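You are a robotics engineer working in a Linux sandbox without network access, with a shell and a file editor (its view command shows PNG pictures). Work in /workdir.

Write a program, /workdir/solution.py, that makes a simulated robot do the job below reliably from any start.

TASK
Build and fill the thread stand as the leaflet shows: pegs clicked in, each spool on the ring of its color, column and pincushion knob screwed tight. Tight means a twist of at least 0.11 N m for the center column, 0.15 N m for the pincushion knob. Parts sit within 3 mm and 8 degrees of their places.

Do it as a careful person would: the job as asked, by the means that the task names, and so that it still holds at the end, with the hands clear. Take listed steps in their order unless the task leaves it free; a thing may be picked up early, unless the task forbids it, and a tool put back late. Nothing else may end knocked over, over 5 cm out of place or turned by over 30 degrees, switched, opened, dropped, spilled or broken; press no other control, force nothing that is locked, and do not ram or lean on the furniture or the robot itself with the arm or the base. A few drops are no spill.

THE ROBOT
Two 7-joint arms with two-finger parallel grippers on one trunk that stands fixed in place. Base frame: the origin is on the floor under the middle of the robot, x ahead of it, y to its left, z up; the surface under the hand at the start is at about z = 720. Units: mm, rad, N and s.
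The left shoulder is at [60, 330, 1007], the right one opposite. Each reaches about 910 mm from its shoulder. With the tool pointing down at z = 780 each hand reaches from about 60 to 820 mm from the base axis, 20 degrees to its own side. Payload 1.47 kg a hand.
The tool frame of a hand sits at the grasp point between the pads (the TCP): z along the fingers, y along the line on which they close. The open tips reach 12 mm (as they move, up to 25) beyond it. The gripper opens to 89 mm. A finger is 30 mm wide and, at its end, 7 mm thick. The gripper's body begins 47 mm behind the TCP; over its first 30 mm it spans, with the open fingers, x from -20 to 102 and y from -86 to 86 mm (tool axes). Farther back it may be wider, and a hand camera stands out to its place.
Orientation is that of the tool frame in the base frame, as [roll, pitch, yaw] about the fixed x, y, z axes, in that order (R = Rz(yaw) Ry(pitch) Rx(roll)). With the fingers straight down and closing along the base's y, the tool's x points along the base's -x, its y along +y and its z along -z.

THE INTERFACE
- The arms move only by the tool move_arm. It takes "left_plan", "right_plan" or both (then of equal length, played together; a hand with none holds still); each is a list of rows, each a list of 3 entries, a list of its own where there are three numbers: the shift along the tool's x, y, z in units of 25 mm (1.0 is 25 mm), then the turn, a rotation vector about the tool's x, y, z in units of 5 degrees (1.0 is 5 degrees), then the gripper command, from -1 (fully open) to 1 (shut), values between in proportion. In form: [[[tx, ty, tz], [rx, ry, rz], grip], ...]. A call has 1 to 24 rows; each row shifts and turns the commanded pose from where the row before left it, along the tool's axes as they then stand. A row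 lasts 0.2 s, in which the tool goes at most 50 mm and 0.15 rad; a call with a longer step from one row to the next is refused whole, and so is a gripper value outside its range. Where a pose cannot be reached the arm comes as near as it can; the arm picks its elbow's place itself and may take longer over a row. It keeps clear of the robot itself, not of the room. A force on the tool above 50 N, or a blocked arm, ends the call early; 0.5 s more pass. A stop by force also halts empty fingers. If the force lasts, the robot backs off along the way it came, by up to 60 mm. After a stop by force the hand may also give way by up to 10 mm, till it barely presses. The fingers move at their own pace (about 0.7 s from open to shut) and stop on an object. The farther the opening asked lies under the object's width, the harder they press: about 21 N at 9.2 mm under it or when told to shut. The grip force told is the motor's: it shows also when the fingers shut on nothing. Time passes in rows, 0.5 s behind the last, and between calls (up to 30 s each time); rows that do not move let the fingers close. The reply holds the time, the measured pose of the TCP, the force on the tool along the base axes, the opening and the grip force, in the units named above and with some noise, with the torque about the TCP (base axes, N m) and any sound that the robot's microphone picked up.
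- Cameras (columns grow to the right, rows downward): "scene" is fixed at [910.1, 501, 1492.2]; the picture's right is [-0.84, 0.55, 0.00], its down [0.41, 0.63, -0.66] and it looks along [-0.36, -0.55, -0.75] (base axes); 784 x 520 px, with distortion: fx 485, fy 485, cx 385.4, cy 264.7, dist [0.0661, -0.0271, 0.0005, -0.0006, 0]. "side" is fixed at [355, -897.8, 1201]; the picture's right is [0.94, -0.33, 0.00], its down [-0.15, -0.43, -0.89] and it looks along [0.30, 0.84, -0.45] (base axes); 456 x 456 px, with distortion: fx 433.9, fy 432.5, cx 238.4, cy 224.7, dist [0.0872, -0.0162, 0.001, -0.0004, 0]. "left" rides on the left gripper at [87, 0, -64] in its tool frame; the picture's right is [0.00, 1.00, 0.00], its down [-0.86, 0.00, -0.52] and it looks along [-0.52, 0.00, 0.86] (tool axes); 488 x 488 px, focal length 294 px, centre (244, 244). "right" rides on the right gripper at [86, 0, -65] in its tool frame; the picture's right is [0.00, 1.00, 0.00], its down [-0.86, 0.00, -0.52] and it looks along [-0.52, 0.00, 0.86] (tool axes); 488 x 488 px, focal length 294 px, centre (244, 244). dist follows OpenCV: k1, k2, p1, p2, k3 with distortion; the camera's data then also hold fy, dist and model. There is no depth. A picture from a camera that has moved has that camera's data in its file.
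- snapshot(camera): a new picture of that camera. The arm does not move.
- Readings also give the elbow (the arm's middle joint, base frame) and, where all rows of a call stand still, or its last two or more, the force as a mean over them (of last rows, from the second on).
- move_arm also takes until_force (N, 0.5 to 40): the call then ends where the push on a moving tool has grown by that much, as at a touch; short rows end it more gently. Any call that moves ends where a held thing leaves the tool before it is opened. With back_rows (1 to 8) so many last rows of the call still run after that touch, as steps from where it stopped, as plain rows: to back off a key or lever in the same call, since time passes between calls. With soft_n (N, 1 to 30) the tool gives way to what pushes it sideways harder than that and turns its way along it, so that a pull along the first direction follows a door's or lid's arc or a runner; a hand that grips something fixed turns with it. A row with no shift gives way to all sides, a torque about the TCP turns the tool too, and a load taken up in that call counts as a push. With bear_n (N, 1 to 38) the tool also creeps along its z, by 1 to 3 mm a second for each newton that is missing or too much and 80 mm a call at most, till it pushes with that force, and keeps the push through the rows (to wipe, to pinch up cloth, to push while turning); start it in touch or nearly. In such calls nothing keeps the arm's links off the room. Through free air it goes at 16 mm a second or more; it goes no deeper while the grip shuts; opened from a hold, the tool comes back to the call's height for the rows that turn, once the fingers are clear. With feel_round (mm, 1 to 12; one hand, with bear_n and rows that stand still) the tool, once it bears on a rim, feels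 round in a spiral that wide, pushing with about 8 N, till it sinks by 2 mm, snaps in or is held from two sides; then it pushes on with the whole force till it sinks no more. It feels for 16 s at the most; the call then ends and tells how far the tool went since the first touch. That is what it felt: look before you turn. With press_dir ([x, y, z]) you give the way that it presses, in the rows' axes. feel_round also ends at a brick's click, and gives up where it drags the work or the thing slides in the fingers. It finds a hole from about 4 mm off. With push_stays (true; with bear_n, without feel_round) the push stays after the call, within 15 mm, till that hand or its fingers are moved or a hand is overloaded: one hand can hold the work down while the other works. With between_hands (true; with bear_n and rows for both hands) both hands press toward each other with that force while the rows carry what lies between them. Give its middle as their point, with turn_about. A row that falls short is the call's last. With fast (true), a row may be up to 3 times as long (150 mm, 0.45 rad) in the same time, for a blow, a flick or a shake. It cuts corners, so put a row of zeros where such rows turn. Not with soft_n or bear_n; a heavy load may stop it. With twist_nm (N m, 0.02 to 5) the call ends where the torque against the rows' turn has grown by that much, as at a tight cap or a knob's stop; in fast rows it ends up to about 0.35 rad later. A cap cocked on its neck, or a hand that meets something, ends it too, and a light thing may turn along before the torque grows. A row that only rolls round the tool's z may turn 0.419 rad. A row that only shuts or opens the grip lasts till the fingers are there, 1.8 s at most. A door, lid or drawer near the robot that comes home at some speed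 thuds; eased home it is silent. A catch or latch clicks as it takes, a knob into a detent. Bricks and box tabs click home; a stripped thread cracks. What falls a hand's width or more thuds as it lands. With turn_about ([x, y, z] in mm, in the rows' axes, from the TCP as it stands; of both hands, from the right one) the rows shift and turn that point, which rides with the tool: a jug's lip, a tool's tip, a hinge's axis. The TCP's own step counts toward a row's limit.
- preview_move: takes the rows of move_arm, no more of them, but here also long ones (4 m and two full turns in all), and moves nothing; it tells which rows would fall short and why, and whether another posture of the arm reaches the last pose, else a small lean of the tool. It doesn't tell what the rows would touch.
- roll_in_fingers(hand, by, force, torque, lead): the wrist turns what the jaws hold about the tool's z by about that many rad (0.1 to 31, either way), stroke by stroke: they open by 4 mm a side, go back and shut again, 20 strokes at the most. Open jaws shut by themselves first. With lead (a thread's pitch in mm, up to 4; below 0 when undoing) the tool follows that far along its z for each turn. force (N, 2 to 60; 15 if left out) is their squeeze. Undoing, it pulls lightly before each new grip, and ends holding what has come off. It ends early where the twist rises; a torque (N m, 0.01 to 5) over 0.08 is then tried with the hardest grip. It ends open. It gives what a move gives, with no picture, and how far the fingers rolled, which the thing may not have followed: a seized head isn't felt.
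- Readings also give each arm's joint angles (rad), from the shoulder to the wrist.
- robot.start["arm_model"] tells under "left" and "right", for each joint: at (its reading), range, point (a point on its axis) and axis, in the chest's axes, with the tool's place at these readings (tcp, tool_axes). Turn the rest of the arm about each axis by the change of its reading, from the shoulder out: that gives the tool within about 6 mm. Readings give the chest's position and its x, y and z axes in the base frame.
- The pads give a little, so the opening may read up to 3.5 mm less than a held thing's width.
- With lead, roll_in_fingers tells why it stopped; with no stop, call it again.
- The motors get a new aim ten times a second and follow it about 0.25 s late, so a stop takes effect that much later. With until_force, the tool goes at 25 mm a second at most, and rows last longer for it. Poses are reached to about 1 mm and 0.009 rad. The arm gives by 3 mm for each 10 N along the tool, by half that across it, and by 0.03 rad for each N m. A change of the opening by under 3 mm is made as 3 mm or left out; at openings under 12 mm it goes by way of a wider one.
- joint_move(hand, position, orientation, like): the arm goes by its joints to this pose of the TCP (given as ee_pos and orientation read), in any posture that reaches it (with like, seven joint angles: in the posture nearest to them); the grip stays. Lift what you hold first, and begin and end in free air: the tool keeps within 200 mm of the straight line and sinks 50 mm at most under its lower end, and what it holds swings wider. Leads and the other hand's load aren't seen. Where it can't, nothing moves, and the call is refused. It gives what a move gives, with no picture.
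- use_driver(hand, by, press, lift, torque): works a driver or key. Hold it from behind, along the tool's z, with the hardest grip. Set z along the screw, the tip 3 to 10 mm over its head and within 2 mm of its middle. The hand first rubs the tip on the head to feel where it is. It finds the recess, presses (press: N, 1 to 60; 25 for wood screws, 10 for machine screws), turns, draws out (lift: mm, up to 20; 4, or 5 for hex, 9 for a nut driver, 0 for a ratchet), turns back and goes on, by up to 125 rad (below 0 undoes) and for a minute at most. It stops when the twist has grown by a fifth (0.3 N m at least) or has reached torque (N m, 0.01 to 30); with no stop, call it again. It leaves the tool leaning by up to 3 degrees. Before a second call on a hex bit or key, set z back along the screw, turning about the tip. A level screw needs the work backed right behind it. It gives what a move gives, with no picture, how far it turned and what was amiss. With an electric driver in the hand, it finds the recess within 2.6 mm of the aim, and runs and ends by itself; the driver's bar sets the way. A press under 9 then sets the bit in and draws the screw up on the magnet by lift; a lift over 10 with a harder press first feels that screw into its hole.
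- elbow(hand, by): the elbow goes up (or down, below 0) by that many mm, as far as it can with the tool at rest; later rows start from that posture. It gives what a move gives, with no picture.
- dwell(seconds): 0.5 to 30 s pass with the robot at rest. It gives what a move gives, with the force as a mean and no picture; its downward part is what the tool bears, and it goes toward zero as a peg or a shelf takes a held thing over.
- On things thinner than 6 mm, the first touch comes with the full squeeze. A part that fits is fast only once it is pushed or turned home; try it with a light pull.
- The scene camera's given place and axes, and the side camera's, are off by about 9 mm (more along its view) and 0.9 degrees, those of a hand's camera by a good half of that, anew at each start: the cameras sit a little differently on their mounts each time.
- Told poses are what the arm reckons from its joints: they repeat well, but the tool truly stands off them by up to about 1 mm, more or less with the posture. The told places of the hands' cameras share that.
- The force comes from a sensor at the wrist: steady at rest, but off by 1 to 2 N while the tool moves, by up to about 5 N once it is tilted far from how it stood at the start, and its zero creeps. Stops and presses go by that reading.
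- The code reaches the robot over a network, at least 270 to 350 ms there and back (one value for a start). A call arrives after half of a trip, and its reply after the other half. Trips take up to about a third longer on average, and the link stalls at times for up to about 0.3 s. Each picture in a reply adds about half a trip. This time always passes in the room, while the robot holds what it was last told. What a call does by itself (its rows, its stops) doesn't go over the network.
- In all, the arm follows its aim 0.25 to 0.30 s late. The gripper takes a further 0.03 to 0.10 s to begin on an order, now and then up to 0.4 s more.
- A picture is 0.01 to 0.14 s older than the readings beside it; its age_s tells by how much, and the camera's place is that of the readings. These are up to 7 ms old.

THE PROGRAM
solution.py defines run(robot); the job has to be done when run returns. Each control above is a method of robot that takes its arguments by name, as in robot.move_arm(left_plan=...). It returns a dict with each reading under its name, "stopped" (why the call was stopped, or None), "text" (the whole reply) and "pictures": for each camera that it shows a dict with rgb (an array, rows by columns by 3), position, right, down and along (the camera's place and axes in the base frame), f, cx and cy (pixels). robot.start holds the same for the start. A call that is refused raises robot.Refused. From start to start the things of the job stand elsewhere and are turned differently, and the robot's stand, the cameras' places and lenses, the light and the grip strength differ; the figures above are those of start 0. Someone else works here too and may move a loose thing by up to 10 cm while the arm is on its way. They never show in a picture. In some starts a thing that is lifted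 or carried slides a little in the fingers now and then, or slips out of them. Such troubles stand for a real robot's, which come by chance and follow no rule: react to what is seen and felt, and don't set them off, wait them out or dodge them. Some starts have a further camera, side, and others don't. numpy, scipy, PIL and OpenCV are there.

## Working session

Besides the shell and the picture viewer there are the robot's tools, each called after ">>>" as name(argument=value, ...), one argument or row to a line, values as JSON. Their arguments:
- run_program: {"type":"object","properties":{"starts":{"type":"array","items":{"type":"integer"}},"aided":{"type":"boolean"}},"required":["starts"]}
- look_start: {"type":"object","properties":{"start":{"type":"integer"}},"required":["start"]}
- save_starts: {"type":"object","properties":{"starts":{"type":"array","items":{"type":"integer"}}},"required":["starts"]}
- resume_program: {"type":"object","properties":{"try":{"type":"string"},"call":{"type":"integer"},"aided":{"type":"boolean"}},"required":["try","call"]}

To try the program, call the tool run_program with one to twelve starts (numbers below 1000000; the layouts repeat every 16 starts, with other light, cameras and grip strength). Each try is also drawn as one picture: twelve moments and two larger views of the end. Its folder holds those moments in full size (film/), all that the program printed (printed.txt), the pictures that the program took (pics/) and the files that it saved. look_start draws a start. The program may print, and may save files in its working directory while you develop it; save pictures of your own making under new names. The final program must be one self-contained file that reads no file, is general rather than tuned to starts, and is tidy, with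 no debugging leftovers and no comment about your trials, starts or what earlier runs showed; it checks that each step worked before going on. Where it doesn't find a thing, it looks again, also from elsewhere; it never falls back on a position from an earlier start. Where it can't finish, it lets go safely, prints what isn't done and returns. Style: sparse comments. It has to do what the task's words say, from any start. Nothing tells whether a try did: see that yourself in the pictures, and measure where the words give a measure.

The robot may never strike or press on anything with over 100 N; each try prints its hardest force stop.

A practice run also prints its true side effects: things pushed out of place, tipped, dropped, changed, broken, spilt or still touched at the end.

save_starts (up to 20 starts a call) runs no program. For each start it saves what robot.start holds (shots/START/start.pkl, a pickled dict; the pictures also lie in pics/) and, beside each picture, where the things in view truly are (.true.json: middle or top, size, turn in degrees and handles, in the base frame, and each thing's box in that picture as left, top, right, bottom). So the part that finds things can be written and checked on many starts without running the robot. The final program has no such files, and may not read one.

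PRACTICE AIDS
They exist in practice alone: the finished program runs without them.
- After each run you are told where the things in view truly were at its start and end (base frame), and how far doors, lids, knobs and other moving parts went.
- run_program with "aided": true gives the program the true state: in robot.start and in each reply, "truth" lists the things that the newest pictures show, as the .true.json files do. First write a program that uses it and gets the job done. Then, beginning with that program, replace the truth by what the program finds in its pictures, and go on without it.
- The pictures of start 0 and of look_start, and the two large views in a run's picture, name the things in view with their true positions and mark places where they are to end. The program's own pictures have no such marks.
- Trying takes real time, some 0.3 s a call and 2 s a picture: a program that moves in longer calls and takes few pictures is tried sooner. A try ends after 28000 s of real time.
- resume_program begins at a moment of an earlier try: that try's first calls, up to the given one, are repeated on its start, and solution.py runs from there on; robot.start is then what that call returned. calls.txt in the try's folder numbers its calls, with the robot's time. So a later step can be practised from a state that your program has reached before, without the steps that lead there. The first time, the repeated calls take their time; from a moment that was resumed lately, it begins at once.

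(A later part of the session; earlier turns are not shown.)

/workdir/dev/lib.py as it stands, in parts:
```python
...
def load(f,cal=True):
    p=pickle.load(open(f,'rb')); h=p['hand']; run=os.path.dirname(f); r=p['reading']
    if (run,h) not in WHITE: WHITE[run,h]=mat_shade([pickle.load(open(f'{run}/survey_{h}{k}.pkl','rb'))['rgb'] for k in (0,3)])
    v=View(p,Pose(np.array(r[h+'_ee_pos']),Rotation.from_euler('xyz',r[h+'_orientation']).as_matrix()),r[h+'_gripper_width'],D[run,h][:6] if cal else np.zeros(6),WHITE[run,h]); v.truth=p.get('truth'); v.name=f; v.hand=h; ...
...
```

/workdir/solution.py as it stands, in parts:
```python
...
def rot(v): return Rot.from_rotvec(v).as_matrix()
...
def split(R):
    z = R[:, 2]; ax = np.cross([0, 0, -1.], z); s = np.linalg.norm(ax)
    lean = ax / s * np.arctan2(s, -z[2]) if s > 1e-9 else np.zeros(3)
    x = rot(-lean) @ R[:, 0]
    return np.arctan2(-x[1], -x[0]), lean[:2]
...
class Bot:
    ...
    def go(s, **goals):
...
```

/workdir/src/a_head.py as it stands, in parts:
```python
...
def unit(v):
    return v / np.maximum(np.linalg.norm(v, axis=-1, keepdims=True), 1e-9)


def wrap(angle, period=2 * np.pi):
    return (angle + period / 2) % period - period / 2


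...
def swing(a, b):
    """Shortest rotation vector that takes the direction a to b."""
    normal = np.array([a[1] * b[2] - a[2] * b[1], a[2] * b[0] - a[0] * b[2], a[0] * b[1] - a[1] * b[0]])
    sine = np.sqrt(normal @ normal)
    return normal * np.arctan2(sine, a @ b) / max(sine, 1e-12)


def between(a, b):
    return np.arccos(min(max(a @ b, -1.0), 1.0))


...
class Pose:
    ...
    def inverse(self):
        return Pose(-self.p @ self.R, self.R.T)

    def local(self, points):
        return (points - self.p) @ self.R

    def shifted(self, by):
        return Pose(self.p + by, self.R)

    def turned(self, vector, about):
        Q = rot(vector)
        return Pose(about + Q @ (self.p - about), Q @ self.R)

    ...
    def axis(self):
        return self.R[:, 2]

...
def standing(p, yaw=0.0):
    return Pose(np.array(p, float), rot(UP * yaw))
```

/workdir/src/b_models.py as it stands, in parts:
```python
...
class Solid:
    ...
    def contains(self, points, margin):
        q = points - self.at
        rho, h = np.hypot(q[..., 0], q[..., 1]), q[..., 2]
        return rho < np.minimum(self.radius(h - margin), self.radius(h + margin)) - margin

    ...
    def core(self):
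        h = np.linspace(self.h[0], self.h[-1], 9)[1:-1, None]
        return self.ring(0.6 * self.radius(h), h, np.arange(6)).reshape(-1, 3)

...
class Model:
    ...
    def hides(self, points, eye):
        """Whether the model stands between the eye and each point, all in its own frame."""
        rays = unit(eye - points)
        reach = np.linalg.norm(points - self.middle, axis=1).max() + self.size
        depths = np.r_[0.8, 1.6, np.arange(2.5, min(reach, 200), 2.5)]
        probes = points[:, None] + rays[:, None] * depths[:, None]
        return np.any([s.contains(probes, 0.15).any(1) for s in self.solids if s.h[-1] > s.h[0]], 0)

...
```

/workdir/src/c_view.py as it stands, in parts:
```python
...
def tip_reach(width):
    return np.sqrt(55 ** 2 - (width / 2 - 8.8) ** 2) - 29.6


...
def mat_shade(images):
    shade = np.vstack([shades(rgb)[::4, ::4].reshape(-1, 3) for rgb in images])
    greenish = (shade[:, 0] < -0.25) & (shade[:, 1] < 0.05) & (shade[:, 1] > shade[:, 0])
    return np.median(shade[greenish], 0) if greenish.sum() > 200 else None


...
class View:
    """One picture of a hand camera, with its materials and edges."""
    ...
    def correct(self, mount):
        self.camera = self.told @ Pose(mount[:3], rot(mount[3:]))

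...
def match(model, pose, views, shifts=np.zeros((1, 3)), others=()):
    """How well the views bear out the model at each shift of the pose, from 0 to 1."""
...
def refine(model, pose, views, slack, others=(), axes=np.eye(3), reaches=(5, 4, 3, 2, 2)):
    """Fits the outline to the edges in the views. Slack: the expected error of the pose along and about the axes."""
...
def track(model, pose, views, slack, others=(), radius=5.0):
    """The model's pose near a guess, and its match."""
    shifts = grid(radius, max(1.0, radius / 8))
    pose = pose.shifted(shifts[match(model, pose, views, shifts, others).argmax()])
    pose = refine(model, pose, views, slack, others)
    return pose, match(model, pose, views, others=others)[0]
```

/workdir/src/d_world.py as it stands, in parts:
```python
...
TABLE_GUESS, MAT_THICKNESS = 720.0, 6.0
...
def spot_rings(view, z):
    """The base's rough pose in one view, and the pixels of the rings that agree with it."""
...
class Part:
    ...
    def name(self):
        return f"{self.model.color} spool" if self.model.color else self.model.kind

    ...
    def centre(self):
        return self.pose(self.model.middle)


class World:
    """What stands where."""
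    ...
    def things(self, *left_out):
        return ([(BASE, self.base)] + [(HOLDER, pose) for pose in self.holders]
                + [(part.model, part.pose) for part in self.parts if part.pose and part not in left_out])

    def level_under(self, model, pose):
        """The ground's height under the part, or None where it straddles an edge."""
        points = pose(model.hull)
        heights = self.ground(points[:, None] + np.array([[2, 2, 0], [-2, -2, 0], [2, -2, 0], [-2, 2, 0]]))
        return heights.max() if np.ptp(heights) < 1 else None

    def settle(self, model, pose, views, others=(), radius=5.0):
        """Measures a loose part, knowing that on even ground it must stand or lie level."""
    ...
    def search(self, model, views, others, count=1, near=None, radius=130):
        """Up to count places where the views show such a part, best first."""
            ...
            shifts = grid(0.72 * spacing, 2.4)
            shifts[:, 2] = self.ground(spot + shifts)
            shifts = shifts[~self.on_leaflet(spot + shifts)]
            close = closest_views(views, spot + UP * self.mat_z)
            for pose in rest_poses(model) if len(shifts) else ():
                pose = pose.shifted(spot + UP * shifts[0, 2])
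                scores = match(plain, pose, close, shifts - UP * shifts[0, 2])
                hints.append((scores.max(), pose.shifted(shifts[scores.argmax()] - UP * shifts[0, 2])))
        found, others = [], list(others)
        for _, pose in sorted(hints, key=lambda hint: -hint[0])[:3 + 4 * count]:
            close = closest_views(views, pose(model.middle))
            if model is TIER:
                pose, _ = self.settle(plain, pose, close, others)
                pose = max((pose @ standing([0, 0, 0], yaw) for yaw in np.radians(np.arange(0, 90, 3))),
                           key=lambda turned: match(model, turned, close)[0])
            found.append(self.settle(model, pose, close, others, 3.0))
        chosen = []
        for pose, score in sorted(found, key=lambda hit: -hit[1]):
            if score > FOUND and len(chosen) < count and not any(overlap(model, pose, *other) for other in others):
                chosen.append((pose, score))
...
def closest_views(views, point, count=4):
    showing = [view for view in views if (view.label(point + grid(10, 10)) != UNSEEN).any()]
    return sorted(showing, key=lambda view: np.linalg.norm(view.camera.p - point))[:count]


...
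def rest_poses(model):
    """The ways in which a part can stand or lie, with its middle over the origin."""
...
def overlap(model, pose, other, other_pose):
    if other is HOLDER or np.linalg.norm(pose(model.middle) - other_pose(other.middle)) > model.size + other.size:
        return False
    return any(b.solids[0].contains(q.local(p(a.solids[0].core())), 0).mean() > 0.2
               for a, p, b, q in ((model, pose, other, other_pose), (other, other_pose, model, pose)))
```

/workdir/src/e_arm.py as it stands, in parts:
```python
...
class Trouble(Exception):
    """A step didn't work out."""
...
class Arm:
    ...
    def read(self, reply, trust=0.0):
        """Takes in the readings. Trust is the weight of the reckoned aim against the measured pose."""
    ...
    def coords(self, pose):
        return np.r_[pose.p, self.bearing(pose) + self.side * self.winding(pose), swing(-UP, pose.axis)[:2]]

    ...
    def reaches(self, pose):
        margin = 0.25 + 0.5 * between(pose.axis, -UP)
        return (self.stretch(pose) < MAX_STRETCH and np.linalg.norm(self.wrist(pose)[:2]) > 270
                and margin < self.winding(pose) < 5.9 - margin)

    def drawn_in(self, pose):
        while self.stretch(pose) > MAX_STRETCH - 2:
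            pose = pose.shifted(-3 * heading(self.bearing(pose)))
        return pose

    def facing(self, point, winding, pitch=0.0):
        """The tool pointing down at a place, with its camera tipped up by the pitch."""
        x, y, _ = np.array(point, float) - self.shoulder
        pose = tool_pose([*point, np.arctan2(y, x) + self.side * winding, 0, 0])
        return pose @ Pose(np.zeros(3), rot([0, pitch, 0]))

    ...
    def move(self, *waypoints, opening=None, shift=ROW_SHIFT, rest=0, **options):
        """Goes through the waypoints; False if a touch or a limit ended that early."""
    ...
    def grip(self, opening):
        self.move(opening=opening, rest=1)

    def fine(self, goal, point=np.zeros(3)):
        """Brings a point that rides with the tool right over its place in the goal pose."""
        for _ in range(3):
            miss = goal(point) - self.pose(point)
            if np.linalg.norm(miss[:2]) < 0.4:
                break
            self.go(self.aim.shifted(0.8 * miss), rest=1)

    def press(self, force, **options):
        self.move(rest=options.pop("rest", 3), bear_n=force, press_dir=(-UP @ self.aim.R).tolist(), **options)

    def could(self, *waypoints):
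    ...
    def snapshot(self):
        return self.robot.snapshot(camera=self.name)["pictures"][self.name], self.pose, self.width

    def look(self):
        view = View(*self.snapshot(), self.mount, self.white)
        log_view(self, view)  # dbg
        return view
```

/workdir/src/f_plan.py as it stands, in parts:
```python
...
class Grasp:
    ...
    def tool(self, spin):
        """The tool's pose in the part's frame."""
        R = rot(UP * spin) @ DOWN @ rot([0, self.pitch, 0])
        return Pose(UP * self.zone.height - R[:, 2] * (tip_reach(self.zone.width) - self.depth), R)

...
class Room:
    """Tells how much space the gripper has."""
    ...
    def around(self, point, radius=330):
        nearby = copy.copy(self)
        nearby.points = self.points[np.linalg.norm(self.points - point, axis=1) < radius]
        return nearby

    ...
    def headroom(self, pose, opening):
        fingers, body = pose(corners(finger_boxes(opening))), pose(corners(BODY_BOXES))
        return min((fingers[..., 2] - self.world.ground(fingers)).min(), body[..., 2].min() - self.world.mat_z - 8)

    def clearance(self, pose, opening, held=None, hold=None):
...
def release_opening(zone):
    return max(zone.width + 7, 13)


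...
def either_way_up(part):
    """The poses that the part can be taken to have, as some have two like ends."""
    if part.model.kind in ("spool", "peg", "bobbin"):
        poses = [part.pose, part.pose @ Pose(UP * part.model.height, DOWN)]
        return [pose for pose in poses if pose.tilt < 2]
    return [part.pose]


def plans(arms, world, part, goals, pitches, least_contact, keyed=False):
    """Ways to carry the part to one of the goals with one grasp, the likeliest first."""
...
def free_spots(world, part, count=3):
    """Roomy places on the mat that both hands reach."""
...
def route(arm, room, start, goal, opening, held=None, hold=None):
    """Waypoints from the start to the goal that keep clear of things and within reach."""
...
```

```bash
cd /workdir; cat > src/g_job.py <<'E'
# ---------------------------------------------------------------- the job

EASY_POSTURE = [0.3, 0.0, -0.2, 2.0, 0.0, 1.1]
SMALL_PITCHES = [[0], [-5, 5], [-10, 10], [-15, 15], [-21, 21]]
WIDE_PITCHES = [[-28, 28, -36, 36], [-45, 45, 55, 62, 70, 78]]
LYING_PITCHES = [[90], [-75, 75], [-60, 60], [-45, 45]]
TWIST = {"column": 0.2, "knob": 0.24}


class Replan(Exception):
    """Things aren't as the plan had them."""


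@dataclass(eq=False)
class Seat:
    """Where a part belongs: a pose on a carrier, which it reaches by sliding down over some depth."""
    name: str
    model: Model
    carrier: object
    offset: Pose
    depth: float
    part: Part = None


class Job:
    def __init__(self, robot):
        self.robot = robot
        self.arms = [Arm(robot, "right"), Arm(robot, "left")]
        self.world, self.views, self.seats = None, [], []

    # ---- moving about

    def park(self, arm):
        home = arm.facing([400, 430 * arm.side, 980], 1.5)
        if np.linalg.norm(arm.pose.p - home.p) > 30:
            self.travel(arm, home) if self.world else arm.go(home)

    def travel(self, arm, goal, opening=None, rest=0):
        for other in self.arms:
            if other is not arm:
                self.park(other)
        room, held = Room(self.world, arm.held), arm.held and arm.held.model
        _, waypoints = route(arm, room, arm.aim, goal, max(arm.width, opening or 0), held, arm.hold)
        log("route", round(_, 1), len(waypoints), arm.coords(goal).round(2))  # dbg
        arm.go(*waypoints, opening=opening, rest=rest)

    def take_up_posture(self, arm, pose):
        angles = Rotation.from_matrix(pose.R).as_euler("xyz")
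        try:
            arm.read(self.robot.joint_move(hand=arm.name, position=pose.p.tolist(), orientation=angles.tolist(),
                                           like=EASY_POSTURE + [arm.winding(pose) - 3.0]))
        except self.robot.Refused as refusal:
            log("joint_move refused", refusal)  # dbg
            arm.go(pose)

    # ---- looking

    def survey_poses(self, arm, turn=0):
        spots = [(470, 430), (660, 400), (660, 110), (470, 110)]
        if turn % 2:
            return [arm.drawn_in(arm.facing([x + 30, y * arm.side - 60 * arm.side, 950], 1.7)) for x, y in spots]
        return [arm.facing([x, y * arm.side, 985], 0.35, -0.15 * (x > 600)) for x, y in spots]

    def get_bearings(self):
        for arm in self.arms:
            self.take_up_posture(arm, self.survey_poses(arm)[0])
        for arm in self.arms:
            for turn in range(3):
                shots = []
                for pose in self.survey_poses(arm, turn):
                    arm.go(pose, opening=FULL_OPEN, rest=1)
                    shots.append(arm.snapshot())
                arm.white = mat_shade([picture["rgb"] for picture, _, _ in shots])
                views = [View(*shot, arm.mount, arm.white) for shot in shots if arm.white is not None]
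                for view in views: log_view(arm, view)  # dbg
                result = self.calibrate(arm, views)
                if result:
                    break
            else:
                raise Trouble("the base isn't to be seen")
            arm.mount, base = result
            log("mount", arm.mount.round(3), base.p.round(2), base.yaw)  # dbg
            for view in views:
                view.correct(arm.mount)
            self.views += views
            self.park(arm)
        self.world = World(base, self.views)
        racked = [pose for pose, _ in self.world.search(RACKED_PEG, self.views, self.world.things(), 6)]
        self.world.holders = racked
        self.world.parts = [Part(PEG, pose) for pose in racked] + [Part(PEG) for _ in range(6 - len(racked))]
        self.world.parts += [Part(model) for model in [*SPOOLS.values(), KNOB, COLUMN, TIER] + [BOBBIN] * 4]
        self.find_missing(self.views)

    def calibrate(self, arm, views):
        z = TABLE_GUESS + MAT_THICKNESS + BASE_HEIGHT
        base, rings = max((spot_rings(view, z) for view in views), key=lambda sight: len(sight[1]), default=(0, {}))
        if not rings:
            return None
        views = list(views)
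        for distance, winding, pitch in [(190, 0.35, -0.3), (230, 1.0, 0), (190, 1.7, 0), (200, 2.4, 0.1),
                                         (190, 3.1, 0.35)]:
            pose = arm.facing(base.p, winding, pitch)
            pose = pose.shifted(BASE_HEIGHT * UP - pose.R @ (LENS + distance * np.array([-0.52, 0, 0.86])))
            arm.go(arm.drawn_in(pose.shifted(UP * max(base.p[2] + 115 - pose.p[2], 0))), rest=1)
            views.append(arm.look())
        return calibrate(views, z)

    def find_missing(self, views, near=None):
        for model in dict.fromkeys(part.model for part in self.world.parts if part.pose is None):
            missing = [part for part in self.world.parts if part.pose is None and part.model is model]
            found = self.world.search(model, views, self.world.things(), len(missing), near)
            for part, (pose, score) in zip(missing, found):
                part.pose = pose
                log("found", part.name, pose(model.middle).round(1), round(np.degrees(pose.tilt)), round(score, 2))  # dbg

    def survey(self, turn):
        self.views = []
        for arm in self.arms:
            for pose in self.survey_poses(arm, turn):
                self.travel(arm, pose, FULL_OPEN, rest=1)
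                self.views.append(arm.look())
        self.find_missing(self.views)

    def look_at(self, arm, point, like, earlier=(), opening=None, distance=125):
        """A view of the point with the tool turned much like the given pose, from a side not seen from yet."""
        room, held = Room(self.world, arm.held).around(point, 450), arm.held and arm.held.model
        width = max(arm.width if opening is None else opening, 0)
        sights = [unit(view.camera.p - point) for view in earlier]
        others = [thing for thing in self.world.things(arm.held) if np.linalg.norm(thing[1].local(point)[:2]) > 5]
        options = []
        for turn, pitch, x, back in itertools.product((0, 0.6, -0.6, 1.3, -1.3, 2.2, -2.2), (0, 0.25, -0.25, 0.5, -0.5),
                                                      (75, 45, 15), (0, 35, 80)):
            R = rot(UP * turn) @ like.R @ rot([0, pitch, 0])
            pose = Pose(point - R @ [x, 0, LENS[2] + distance + back], R)
            sight = unit(pose(LENS) - point)
            cost = 0.5 * abs(turn) + 1.5 * abs(pitch) + back / 100 + 1.5 * between(sight, UP) * (not sights)
            cost += sum(5 * max(0.55 - between(sight, other), 0) for other in sights)
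            if R[2, 2] < -0.6 and sight[2] > 0.6 and arm.reaches(pose) and (x > 40 or not held):
                options.append((cost, pose))
        for _, pose in sorted(options, key=lambda option: option[0]):
            if room.clearance(pose, width, held, arm.hold) > 9 and not any(
                    model.hides(at.local(point[None]), at.local(pose(LENS)))[0] for model, at in others):
                self.travel(arm, pose, opening, rest=1)
                return arm.look()
        raise Trouble("no place to look from")

    def measure(self, part, views):
        """Updates a loose part from close views, the newest last. False if it isn't near where it was."""
        model, others = part.model, self.world.things(part)
        if model is PEG and self.world.holder_of(part):
            pose, score = track(RACKED_PEG, part.pose, views, [5, 5, 0.7, 0.006, 0.006, 0.1],
                                [thing for thing in others if thing[1] is not self.world.holder_of(part)])
        else:
            pose, score = self.world.settle(model, part.pose, views, others)
            if model is KNOB or score < 0.45:
                pose, score = max([(pose, score)] + self.world.search(model, views, others, 1, part.centre, 5),
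                                  key=lambda hit: hit[1])
        newest = match(model, pose, views[-1:], others=others)[0]
        log("measure", part.name, pose(model.middle).round(2), "moved", (pose(model.middle) - part.centre).round(2), "tilt", round(np.degrees(pose.tilt), 1), round(score, 2), round(newest, 2))  # dbg
        if min(score, newest) < 0.25:
            return False
        part.pose = pose
        return True

    def refind(self, part, view):
        near, part.pose = part.centre, None
        self.find_missing([view], near)
        raise Replan

    # ---- picking up

    def choose(self, part, seat, skip=0):
        """The way to the seat, or else to a free spot where the part is easier to take."""
        model = part.model
        upright = min(pose.tilt for pose in either_way_up(part)) < 0.05
        spots = free_spots(self.world, part)
        stands = [standing(spot) for spot in spots]
        direct = SMALL_PITCHES[:1] if model in (COLUMN, KNOB) else SMALL_PITCHES[:3 if model.height < 30 else 5]
        stages = [(plans(self.arms, self.world, part, [self.seat_pose(seat)], direct, 12, model is TIER), True)] * upright
        stages += [(plans(self.arms, self.world, part, stands, SMALL_PITCHES + WIDE_PITCHES, 10), False)]
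        if part.pose.tilt > 0.5:
            lying = rest_poses(model)[1:]
            rests = [pose.shifted(spot) for spot in spots[:2] for pose in lying[::max(len(lying) // 6, 1)]]
            stages += [(plans(self.arms, self.world, part, rests, LYING_PITCHES, 7), False)]
        for options, final in stages:
            for plan in options:
                log("plan", part.name, plan.arm.name, "final" * final, "pitch", round(np.degrees(plan.grasp.pitch)), "w", plan.grasp.zone.width, "depth", round(plan.grasp.depth, 1), "open", plan.opening, plan.arm.coords(plan.pick).round(2), plan.arm.coords(plan.place).round(2))  # dbg
                if plan.arm.could(plan.pick.shifted(60 * UP), plan.pick, plan.place.shifted(30 * UP), plan.place):
                    return plan, final
        raise Trouble(f"no way to take the {part.name}")

    def pick(self, part, plan):
        arm, zone, model = plan.arm, plan.grasp.zone, part.model
        part.pose = plan.start
        point = part.pose(UP * zone.height)
        like = plan.pick if plan.pick.axis[2] < -0.8 else plan.pick.turned(0.5 * swing(plan.pick.axis, -UP), point)
        views = [self.look_at(arm, point, like, opening=max(plan.opening, 60))]
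        if not self.measure(part, views):
            self.refind(part, views[-1])
        self.update(part, plan)
        top = (part.pose(model.hull) @ -plan.pick.axis).max() + plan.pick(UP * tip_reach(zone.width)) @ plan.pick.axis
        self.travel(arm, plan.pick.shifted(-plan.pick.axis * min(top + 12, 45)), rest=1)
        views.append(arm.look())
        if not self.measure(part, views):
            self.refind(part, views[-1])
        self.update(part, plan)
        arm.go(plan.pick.shifted(-plan.pick.axis * min(top + 6, 40)), opening=plan.opening, rest=2)
        if not arm.move(plan.pick, until_force=7):
            log("early touch", arm.pose.local(plan.pick.p).round(1))  # dbg
            if np.linalg.norm(arm.pose.p - plan.pick.p) > 2.5:
                arm.go(arm.pose.shifted(-35 * arm.pose.axis))
                raise Replan
            arm.go(arm.pose.shifted(-1.5 * arm.pose.axis))
        else:
            arm.fine(plan.pick)
        arm.grip(0)
        hold = arm.pose.inverse() @ part.pose
        gripped = hold(UP * zone.height)
        arm.held, arm.hold = part, hold.turned([np.arcsin(hold.axis[1]) * np.sign(hold.axis[2]), 0, 0], gripped).shifted([0, -gripped[1], 0])
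        arm.hold = hold.turned(swing(hold.axis, unit(hold.axis * [1, 0, 1])), gripped).shifted([0, -gripped[1], 0])
        log("gripped", arm.width, gripped.round(2), hold.axis.round(3))  # dbg
        if not self.holding(arm, zone):
            self.let_go(arm, plan.opening, -arm.pose.axis * 40)
            raise Replan
        arm.move(arm.aim.shifted(UP * 24), shift=12)
        if not self.holding(arm, zone):
            self.let_go(arm, plan.opening, UP * 25)
            raise Replan

    def update(self, part, plan):
        """Fits the plan to where the part has turned out to be."""
        if between(part.pose.axis, plan.start.axis) > 0.07 or np.linalg.norm(part.centre - plan.start(part.model.middle)) > 12:
            raise Replan
        spin = (part.pose.inverse() @ plan.pick @ plan.grasp.tool(0).inverse()).yaw
        if part.model is TIER:
            spin = (plan.start.inverse() @ plan.pick @ plan.grasp.tool(0).inverse()).yaw
        plan.start, plan.pick = part.pose, part.pose @ plan.grasp.tool(spin)
        lacking = 0.9 - Room(self.world, part).headroom(plan.pick, plan.grasp.zone.width)
        plan.pick = plan.pick.shifted(-plan.pick.axis * max(lacking, 0))

    @staticmethod
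    def holding(arm, zone):
        return zone.width - min(4.5, 0.6 * zone.width) < arm.width < zone.width + 3

    def let_go(self, arm, opening, way):
        arm.grip(opening)
        arm.held = arm.hold = None
        arm.move(arm.aim.shifted(way), shift=20)

    def check_hold(self, arm, zone, view):
        part = arm.held
        if not self.holding(arm, zone):
            arm.held = arm.hold = part.pose = None
            raise Replan
        expected = view.tool @ arm.hold
        pose = refine(part.model, expected, [view], [3, 0.5, 3, 0.02, 0.08, 0.02], axes=view.tool.R)
        seen = view.tool.inverse() @ pose
        log("in hand", part.name, "foot", (seen.p - arm.hold.p).round(2), "axis", (seen.axis - arm.hold.axis).round(3), match(part.model, expected, [view]).round(2), match(part.model, pose, [view]).round(2))  # dbg

    # ---- setting down

    def set_down(self, part, plan):
        arm, zone = plan.arm, plan.grasp.zone
        place = self.placing(arm, plan.goal, plan.place)
        self.travel(arm, place.shifted(25 * UP), rest=1)
        self.check_hold(arm, zone, arm.look())
        arm.go(place.shifted(7 * UP))
        arm.move(place.shifted(-5 * UP), until_force=2.5, shift=3)
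        log("set down", (arm.pose.p - place.p).round(1))  # dbg
        part.pose = plan.goal
        self.let_go(arm, release_opening(zone) + 4, UP * 40)

    @staticmethod
    def placing(arm, goal, place, keyed=False):
        """The tool pose near the planned one that puts the held part at the goal."""
        held = place @ arm.hold
        place = place.turned(swing(held.axis, goal.axis), held.p)
        if keyed:
            place = place.turned(UP * wrap(goal.yaw - held.yaw, np.pi / 2), held.p)
        return place.shifted(goal.p - held.p)

    def seat_pose(self, seat):
        return (seat.carrier.part.pose if seat.carrier else self.world.base) @ seat.offset

    def measure_carrier(self, arm, seat, views):
        carrier = seat.carrier and seat.carrier.part
        model, pose = (carrier.model, carrier.pose) if carrier else (BASE, self.world.base)
        others = [thing for thing in self.world.things(arm.held) if thing[1] is not pose]
        if arm.held:
            others.append((arm.held.model, arm.pose @ arm.hold))
        pose, score = track(model, pose, views, [4, 4, 0.7, 0.005, 0.005, 0.1], others, 4.0)
        log("carrier", model.kind, pose.p.round(2), round(np.degrees(pose.tilt), 2), round(np.degrees(pose.yaw), 1), round(score, 2))  # dbg
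        if score < 0.2:
            raise Trouble(f"the {model.kind} isn't where it was")
        if carrier:
            carrier.pose = pose
        else:
            self.world.base = pose

    def fit(self, part, seat, plan):
        arm, zone, model = plan.arm, plan.grasp.zone, part.model
        mouth = UP * seat.depth
        views = [self.look_at(arm, self.seat_pose(seat)(mouth), plan.place)]
        self.check_hold(arm, zone, views[0])
        self.measure_carrier(arm, seat, views)
        goal = self.seat_pose(seat)
        goal = standing(goal(mouth) - mouth, goal.yaw)
        place = self.placing(arm, goal, plan.place, model is TIER)
        self.travel(arm, place.shifted(mouth + 8 * UP), rest=1)
        self.check_hold(arm, zone, arm.look())
        arm.go(place.shifted(mouth + 3 * UP), rest=1)
        arm.fine(place.shifted(mouth + 3 * UP), arm.hold.p)

        def missing():
            log("at", (arm.pose(arm.hold.p) - goal.p).round(2), arm.force)  # dbg
            return arm.pose(arm.hold.p)[2] - goal.p[2]

        missing()
        arm.move(arm.aim.shifted(-UP * (missing() + 2)), until_force=4, shift=4)
        if missing() > seat.depth - 2.5:
            arm.press(9, feel_round=3)
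            missing()
        if model in (COLUMN, KNOB):
            arm.look()
            for _ in range(4):
                arm.read(self.robot.roll_in_fingers(hand=arm.name, by=31, force=15, torque=TWIST[model.kind], lead=1.0))
                missing()
                if "no stop" not in arm.reply["text"] and missing() < 1:
                    break
            arm.opening = arm.width
        elif model is PEG:
            arm.press(14)
            missing()
        elif missing() > 1.5:
            arm.press(7)
            missing()
        part.pose = goal
        self.let_go(arm, release_opening(zone), UP * (model.height - zone.height + plan.grasp.depth + 10))
        if model is PEG:
            tips = np.array([0, 0, tip_reach(0)])
            over = arm.aim.shifted(goal(UP * (model.height + 9)) - arm.aim(tips))
            arm.go(over, opening=0, rest=4)
            arm.fine(over, tips)
            arm.move(arm.aim.shifted(-14 * UP), until_force=4, shift=3)
            log("tips", (arm.pose(tips) - goal.p).round(2))  # dbg
            arm.press(32, rest=8)
            log("tips", (arm.pose(tips) - goal.p).round(2), arm.force)  # dbg
            arm.go(arm.pose.shifted(15 * UP))
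        view = self.look_at(arm, goal(UP * model.height), arm.aim, opening=60)
        others = self.world.things(part)
        pose, score = track(model, goal, [view, self.look_at(arm, goal(UP * model.height), arm.aim, [view])], [3, 3, 4, 0.05, 0.05, 0.2], others)
        log("placed", seat.name, (pose.p - goal.p).round(2), round(np.degrees(pose.tilt), 1), round(np.degrees(pose.yaw - goal.yaw), 1), round(score, 2))  # dbg
        part.pose, part.seat, seat.part = pose, seat, part

    # ---- the steps

    def lay_out(self):
        column = Seat("center column", COLUMN, None, standing(UP * BASE_HEIGHT), STUD_TOP - BASE_HEIGHT)
        pegs = {color: Seat(f"peg at {color}", PEG, None, standing(at - UP * PEG_DEPTH), PEG_DEPTH)
                for color, at in RINGS.items()}
        spools = [Seat(f"{color} spool", SPOOLS[color], pegs[color], standing(UP * PEG_DEPTH), PEG.height - PEG_DEPTH)
                  for color in COLORS]
        tier = Seat("bobbin tier", TIER, column, standing(UP * COLUMN_SHOULDER, np.radians(15)),
                    COLUMN.height - COLUMN_SHOULDER)
        bobbins = [Seat(f"bobbin {i + 1}", BOBBIN, tier, standing(at), PIN_TOP - DISC) for i, at in enumerate(PINS)]
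        knob = Seat("pincushion knob", KNOB, tier, standing(UP * HUB_TOP), COLUMN.height - COLUMN_SHOULDER - HUB_TOP)
        self.seats = [column, *pegs.values(), *spools, tier, *bobbins, knob]

    def part_for(self, seat):
        loose = [part for part in self.world.parts if part.model is seat.model and part.seat is None]
        for turn in range(1, 4):
            known = [part for part in loose if part.pose]
            if known:
                goal = self.seat_pose(seat).p
                return min(known, key=lambda part: abs(part.centre[1] - goal[1])
                           + 1000 * ((part.centre[1] - self.world.base.p[1]) * (goal[1] - self.world.base.p[1]) < 0))
            self.survey(turn)
        raise Trouble("the part isn't to be found")

    def fill(self, seat):
        for _ in range(8):
            part = self.part_for(seat)
            try:
                plan, final = self.choose(part, seat)
                self.pick(part, plan)
                if final:
                    self.fit(part, seat, plan)
                    return
                self.set_down(part, plan)
            except Replan:
                log("replan")  # dbg
        raise Trouble("too many tries")

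    def work(self):
        self.get_bearings()
        self.lay_out()
        for seat in self.seats:
            log("=====", seat.name)  # dbg
            if dev_skip(seat): continue  # dbg
            self.fill(seat)


def run(robot):
    job = Job(robot)
    try:
        job.work()
    except Exception:  # dbg
        log_error()  # dbg
    for arm in job.arms:
        job.park(arm)
E
cat > src/z_dbg.py <<'E'
import time as _time, pickle as _pickle, traceback as _tb
_T0=_time.time(); _S={'n':0,'clock':0,'calls':0}
np.set_printoptions(suppress=True,linewidth=250)
def log(*a):
    with open('log.txt','a') as f: print('[%4d %5.0f]'%(_time.time()-_T0,_S['clock']),*a,file=f)
def log_error():
    log(_tb.format_exc()); print(_tb.format_exc()[-300:])
def log_reply(arm,r):
    _S['clock']=r['clock']; h=arm.name
    extra=[l for l in r['text'].split('\n') if not l.startswith(('clock','left_','right_','chest','left joints','right joints'))]
    log('    .',h[0],arm.pose.p.round(1),arm.coords(arm.pose)[3:].round(2),'F',arm.force,'T',arm.torque,'w',arm.width,r[h+'_grip_force'],'q',np.round(r[h+'_joint angles'],1),*(['|',' | '.join(extra)] if extra else []))
def log_view(arm,v):
    _S['n']+=1
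    d=dict(jpg=cv2.imencode('.png',v.rgb)[1],f=v.f,cx=v.centre[0],cy=v.centre[1],position=v.told.p,right=v.told.R[:,0],down=v.told.R[:,1],along=v.told.R[:,2],tool=(v.tool.p,v.tool.R),width=v.width,mount=arm.mount,white=arm.white,hand=arm.name)
    if _S.get('job') and _S['job'].world:
        w=_S['job'].world; d['world']=dict(base=(w.base.p,w.base.R),parts=[(p.name,p.pose and (p.pose.p,p.pose.R),p.seat and p.seat.name,p is arm.held) for p in w.parts],hold=arm.hold and (arm.hold.p,arm.hold.R),holders=[(p.p,p.R) for p in w.holders],mat=(w.mat.p,w.mat.R,w.mat_size),leaflet=w.leaflet and (w.leaflet.p,w.leaflet.R,w.leaflet_width))
    _pickle.dump(d,open('v%03d.pkl'%_S['n'],'wb')); log('  view',_S['n'],arm.name)
_init=Job.__init__
def _init2(self,robot): _S['job']=self; _init(self,robot)
Job.__init__=_init2
def dev_skip(seat): return ONLY is not None and not any(k in seat.name for k in ONLY)
E
cat > dev/build.py <<'E'
import sys, glob, re
final='final' in sys.argv
parts=[open(f).read() for f in sorted(glob.glob('/workdir/src/[a-y]_*.py'))]
s=''.join(p.rstrip('\n')+'\n\n\n' for p in parts).rstrip('\n')+'\n'
if final: s=''.join(l for l in s.splitlines(True) if not l.rstrip().endswith('# dbg'))
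else:
    only=[a for a in sys.argv[1:] if not a.endswith('.py')]
    s+='\nONLY=%r\n'%(only or None)+open('/workdir/src/z_dbg.py').read()
    for a in sys.argv[1:]:
        if a.endswith('.py'): s+='\n'+open(a).read()
compile(s,'solution.py','exec'); open('/workdir/solution.py','w').write(s); print(len(s.splitlines()),'lines')
E
python3 - <<'E'
s=open('/workdir/src/d_world.py').read()
s=s.replace('''    def level_under(''','''    def holder_of(self, part):
        return next((pose for pose in self.holders if np.linalg.norm(pose.p - part.pose.p) < 6), None)

    def level_under(''')
open('/workdir/src/d_world.py','w').write(s)
s=open('/workdir/src/g_job.py').read()
s=s.replace('''        arm.held, arm.hold = part, hold.turned([np.arcsin(hold.axis[1]) * np.sign(hold.axis[2]), 0, 0], gripped).shifted([0, -gripped[1], 0])
''','''        arm.held = part
''')
open('/workdir/src/g_job.py','w').write(s)
E
cat > dev/t4.py <<'E'
import sys; sys.path.insert(0,'dev')
from t2 import *
for f in sorted(glob.glob('/workdir/src/[e-g]_*.py')): exec(compile(open(f).read(),f,'exec'))
def log(*a): print('   ',*a)
log_reply=lambda *a:None
Arm.could=lambda *a:True
class R: start=pickle.load(open('shots/0/start.pkl','rb'))
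for s in sys.argv[1:]:
    run=f'runs/005_start{s}'; j=Job(R)
    fn=f'tmp/w{s}.pkl'; w,V,B=survey(run); j.world=w
    w.holders=[p for p,_ in w.search(RACKED_PEG,V,w.things(),6)]
    w.parts=[Part(PEG,p) for p in w.holders]+[Part(m) for m in [*SPOOLS.values(),KNOB,COLUMN,TIER]+[BOBBIN]*4]
    _l=log; log=lambda *a:None
    if os.path.exists(fn):
        for p,q in zip(w.parts,pickle.load(open(fn,'rb'))): p.pose=Pose(*q)
    j.find_missing(V); pickle.dump([(p.pose.p,p.pose.R) for p in w.parts],open(fn,'wb')); j.lay_out(); print('START',s,[(p.p-w.base.p).round().tolist() for p in w.holders])
    for seat in j.seats:
        out=''
        for k in range(4):
            t=time.time(); part=j.part_for(seat)
            try: plan,final=j.choose(part,seat)
            except Trouble as e: out+=str(e); break
            a=plan.arm; out+=' | %s p%d w%d d%.0f o%d tilt%d/%d %.0fs'%(a.name[0],round(np.degrees(plan.grasp.pitch)),plan.grasp.zone.width,plan.grasp.depth,plan.opening,np.degrees(between(plan.pick.axis,-UP)),np.degrees(between(plan.place.axis,-UP)),time.time()-t)
            if not final: out+=' from %s to %s'%(part.centre.round(),plan.goal.p.round())
            part.pose=plan.goal
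            if final: break
        part.pose=j.seat_pose(seat); part.seat=seat; seat.part=part
        if 'from' in out or 'no way' in out or ' p0 ' not in out: print(' ',seat.name,out)
E
export OMP_NUM_THREADS=1; (python3 dev/t4.py 1 4 > tmp/o1 2>&1 & python3 dev/t4.py 5 11 > tmp/o2 2>&1; wait); cat tmp/o1 tmp/o2
```

```text
Traceback (most recent call last):
  File "/workdir/dev/t4.py", line 16, in <module>
    j.find_missing(V); pickle.dump([(p.pose.p,p.pose.R) for p in w.parts],open(fn,'wb')); j.lay_out(); print('START',s,[(p.p-w.base.p).round().tolist() for p in w.holders])
                                     ^^^^^^^^
AttributeError: 'NoneType' object has no attribute 'p'
Traceback (most recent call last):
  File "/workdir/dev/t4.py", line 16, in <module>
    j.find_missing(V); pickle.dump([(p.pose.p,p.pose.R) for p in w.parts],open(fn,'wb')); j.lay_out(); print('START',s,[(p.p-w.base.p).round().tolist() for p in w.holders])
                                     ^^^^^^^^
AttributeError: 'NoneType' object has no attribute 'p'
```

```bash
cd /workdir; cat > dev/t5.py <<'E'
import sys; sys.path.insert(0,'dev')
from t2 import *
for s in sys.argv[1:]:
    w,V,B=survey(f'runs/005_start{s}')
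    F=w.search(RACKED_PEG,V,w.things(),7); print([(p.p.round(1).tolist(),round(float(sc),2),round(np.degrees(p.tilt))) for p,sc in F])
    w.holders=[p for p,_ in F[:6]]; w.parts=[Part(PEG,p) for p in w.holders]
    for m,n in [(k,1) for k in SPOOLS.values()]+[(KNOB,1),(COLUMN,1),(BOBBIN,4)]:
        F=w.search(m,V,w.things(),n); print(m.color or m.kind,[round(float(sc),2) for p,sc in F],end=' '); w.parts+=[Part(m,p) for p,_ in F]
E
python3 dev/t5.py 1
```

```text
[([549.8, -263.8, 724.8], 0.74, 0), ([549.6, -213.9, 725.0], 0.72, 0), ([551.3, 235.2, 725.3], 0.72, 0), ([551.6, 185.2, 725.2], 0.71, 0), ([549.8, 135.3, 726.1], 0.7, 0), ([549.9, -163.6, 725.1], 0.7, 0), ([542.6, -162.9, 725.2], 0.5, 0)]
yellow [0.86] orange [0.73] red [0.79] purple [0.69] blue [0.72] green [0.77] knob [0.82] column [0.61] bobbin [0.9, 0.87, 0.85] 
```

```bash
cd /workdir; python3 - <<'E'
s=open('/workdir/src/d_world.py').read()
s=s.replace('''        found, others = [], list(others)
        for _, pose in sorted(hints, key=lambda hint: -hint[0])[:3 + 4 * count]:
            close = closest_views(views, pose(model.middle))
''','''        found, tried, others = [], [], list(others)
        for score, pose in sorted(hints, key=lambda hint: -hint[0]):
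            centre = pose(model.middle)
            alike = [between(pose.axis, old.axis) for old in tried if np.linalg.norm(old(model.middle) - centre) < 14]
            if len(tried) > 4 + 4 * count or score < 0.1:
                break
            if len(alike) > 2 or min(alike, default=1) < 0.4 or any(overlap(model, pose, *other) for other in others):
                continue
            tried.append(pose)
            close = closest_views(views, centre)
''')
s=s.replace('''    if other is HOLDER or np.linalg.norm(pose(model.middle) - other_pose(other.middle)) > model.size + other.size:
        return False
    return any(b.solids[0].contains(q.local(p(a.solids[0].core())), 0).mean() > 0.2
               for a, p, b, q in ((model, pose, other, other_pose), (other, other_pose, model, pose)))''','''    distance = np.linalg.norm(pose(model.middle) - other_pose(other.middle))
    if other is HOLDER or distance > model.size + other.size:
        return False
    if model is other and distance < 1.5 * min(model.radius, model.height / 2):
        return True
    return any(b.solids[0].contains(q.local(p(a.solids[0].core())), 0).mean() > 0.2
               for a, p, b, q in ((model, pose, other, other_pose), (other, other_pose, model, pose)))''')
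open('/workdir/src/d_world.py','w').write(s)
E
export OMP_NUM_THREADS=1; (python3 dev/t4.py 1 4 > tmp/o1 2>&1 & python3 dev/t4.py 5 11 > tmp/o2 2>&1; wait); cat tmp/o1 tmp/o2
```

```text
START 1 [[-95.0, -250.0, -0.0], [-94.0, 249.0, 0.0], [-95.0, -200.0, -0.0], [-93.0, 199.0, 0.0], [-95.0, 149.0, 1.0], [-95.0, -150.0, -0.0]]
Traceback (most recent call last):
  File "/workdir/dev/t4.py", line 21, in <module>
    try: plan,final=j.choose(part,seat)
                    ~~~~~~~~^^^^^^^^^^^
  File "/workdir/src/g_job.py", line 179, in choose
    stages = [(plans(self.arms, self.world, part, [self.seat_pose(seat)], direct, 12, model is TIER), True)] * upright
             ~~~~~~~~~~~~~~~~~~~~~~~~~~~~~~~~~~~~~~~~~~~~~~~~~~~~~~~~~~~~~~~~~~~~~~~~~~~~~~~~~~~~~~~~~~~~~~~~^~~~~~~~~
TypeError: can't multiply sequence by non-int of type 'numpy.bool'
START 5 [[-95.0, -250.0, -1.0], [-96.0, 251.0, 0.0], [-95.0, 151.0, -1.0], [-95.0, -150.0, -1.0], [-95.0, -200.0, -1.0], [-96.0, 201.0, 0.0]]
Traceback (most recent call last):
  File "/workdir/dev/t4.py", line 21, in <module>
    try: plan,final=j.choose(part,seat)
                    ~~~~~~~~^^^^^^^^^^^
  File "/workdir/src/g_job.py", line 179, in choose
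    stages = [(plans(self.arms, self.world, part, [self.seat_pose(seat)], direct, 12, model is TIER), True)] * upright
             ~~~~~~~~~~~~~~~~~~~~~~~~~~~~~~~~~~~~~~~~~~~~~~~~~~~~~~~~~~~~~~~~~~~~~~~~~~~~~~~~~~~~~~~~~~~~~~~~^~~~~~~~~
TypeError: can't multiply sequence by non-int of type 'numpy.bool'
```

```bash
cd /workdir; python3 - <<'E'
s=open('/workdir/src/g_job.py').read()
s=s.replace('''        stages = [(plans(self.arms, self.world, part, [self.seat_pose(seat)], direct, 12, model is TIER), True)] * upright
''','''        stages = []
        if upright:
            stages += [(plans(self.arms, self.world, part, [self.seat_pose(seat)], direct, 12, model is TIER), True)]
''')
open('/workdir/src/g_job.py','w').write(s)
E
export OMP_NUM_THREADS=1; (python3 dev/t4.py 1 4 > tmp/o1 2>&1 & python3 dev/t4.py 5 11 > tmp/o2 2>&1; wait); cat tmp/o1 tmp/o2
```

```text
START 1 [[-95.0, -250.0, -0.0], [-94.0, 249.0, 0.0], [-95.0, -200.0, -0.0], [-93.0, 199.0, 0.0], [-95.0, 149.0, 1.0], [-95.0, -150.0, -0.0]]
  center column  | r p78 w24 d2 o33 tilt17/78 1s from [ 809. -231.  732.] to [505. -34. 725.] | r p0 w24 d12 o38 tilt0/0 1s
  yellow spool  | l p5 w30 d12 o44 tilt4/4 1s
  orange spool  | l p0 w30 d12 o44 tilt3/0 1s from [482. 169. 749.] to [505.  66. 725.] | r p0 w30 d12 o44 tilt0/0 1s
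  bobbin tier no way to take the tier
  bobbin 1  | l p0 w20 d4 o34 tilt19/0 0s from [469. 277. 729.] to [505. -94. 725.] | l p0 w20 d4 o34 tilt0/0 0s
  pincushion knob  | r p0 w42 d10 o56 tilt40/0 0s from [ 672. -242.  746.] to [525.  66. 725.] | r p0 w42 d10 o56 tilt0/0 1s
START 4 [[-95.0, 200.0, -1.0], [-95.0, -150.0, -0.0], [-95.0, -200.0, -0.0], [-95.0, 150.0, -0.0], [-95.0, -250.0, -1.0], [-95.0, 251.0, -1.0]]
  center column  | l p78 w24 d2 o38 tilt16/78 1s from [737.  82. 738.] to [ 505. -195.  725.] | r p0 w24 d12 o38 tilt0/0 2s
  yellow spool  | l p15 w30 d12 o44 tilt15/14 5s
  orange spool  | l p-36 w30 d2 o44 tilt53/36 1s from [451.  21. 734.] to [645.  65. 725.] | l p0 w30 d12 o44 tilt0/0 1s
  green spool  | r p70 w30 d7 o44 tilt20/70 1s from [ 440. -347.  734.] to [505. 225. 725.] | r p0 w30 d12 o44 tilt0/0 1s
  bobbin tier no way to take the tier
  bobbin 1  | l p0 w20 d4 o34 tilt0/0 2s from [600. 247. 733.] to [505. 225. 725.] | r p0 w20 d4 o34 tilt0/0 1s
  pincushion knob  | r p-5 w42 d10 o56 tilt59/4 0s from [ 745. -502.  745.] to [525. 205. 725.] | r p0 w42 d10 o56 tilt0/0 1s
START 5 [[-95.0, -250.0, -1.0], [-96.0, 251.0, 0.0], [-95.0, 151.0, -1.0], [-95.0, -150.0, -1.0], [-95.0, -200.0, -1.0], [-96.0, 201.0, 0.0]]
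  center column no way to take the column
  peg at yellow  | l p10 w7 d4 o21 tilt9/10 7s
  peg at green  | r p10 w7 d9 o21 tilt9/10 3s
  yellow spool  | l p15 w30 d12 o44 tilt14/14 6s
  green spool  | l p0 w30 d12 o44 tilt13/0 1s from [512. -48. 742.] to [554. -96. 725.] | r p10 w30 d12 o44 tilt10/10 14s
  bobbin tier  | l p-5 w23 d4 o37 tilt5/4 0s
  bobbin 1  | l p0 w20 d4 o34 tilt0/0 2s from [604. 300. 732.] to [554. -96. 725.] | l p0 w20 d4 o34 tilt0/0 2s from [559. 328. 732.] to [554.  64. 725.] | r p0 w20 d4 o34 tilt0/0 3s from [554.  64. 731.] to [554.  64. 725.] | r p0 w20 d4 o34 tilt0/0 3s from [554.  64. 731.] to [554.  64. 725.]
  bobbin 4  | r p5 w20 d3 o34 tilt5/4 1s
  pincushion knob  | r p5 w42 d2 o56 tilt7/4 0s from [ 802. -230.  745.] to [574.  64. 725.] | r p0 w42 d10 o56 tilt0/0 4s from [574.  64. 745.] to [574.  64. 725.] | r p0 w42 d10 o56 tilt0/0 4s from [574.  64. 745.] to [574.  64. 725.] | r p0 w42 d10 o56 tilt0/0 4s from [574.  64. 745.] to [574.  64. 725.]
START 11 [[-95.0, -250.0, -1.0], [-97.0, 251.0, -0.0], [-95.0, -200.0, -0.0], [-98.0, 201.0, -0.0], [-95.0, -150.0, -0.0], [-96.0, 151.0, -1.0]]
  center column  | r p-75 w24 d2 o30 tilt13/15 1s from [769. -19. 736.] to [546. -73. 739.] | l p-36 w4 d5 o13 tilt54/36 0s from [506. -96. 738.] to [506. -96. 726.] | r p0 w24 d12 o38 tilt0/0 1s
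  peg at yellow  | l p5 w7 d9 o21 tilt5/4 3s
  yellow spool  | l p5 w30 d12 o44 tilt4/4 1s
  red spool  | l p-36 w30 d2 o44 tilt53/36 0s from [ 444. -183.  735.] to [505.  64. 726.] | r p0 w30 d12 o44 tilt0/0 1s
Traceback (most recent call last):
  File "/workdir/dev/t4.py", line 21, in <module>
    try: plan,final=j.choose(part,seat)
                    ~~~~~~~~^^^^^^^^^^^
  File "/workdir/src/g_job.py", line 188, in choose
    for plan in options:
                ^^^^^^^
  File "/workdir/src/f_plan.py", line 158, in plans
    cost, place, goal = min(places, key=lambda option: option[0])
                        ~~~^^^^^^^^^^^^^^^^^^^^^^^^^^^^^^^^^^^^^^
ValueError: min() iterable argument is empty
```

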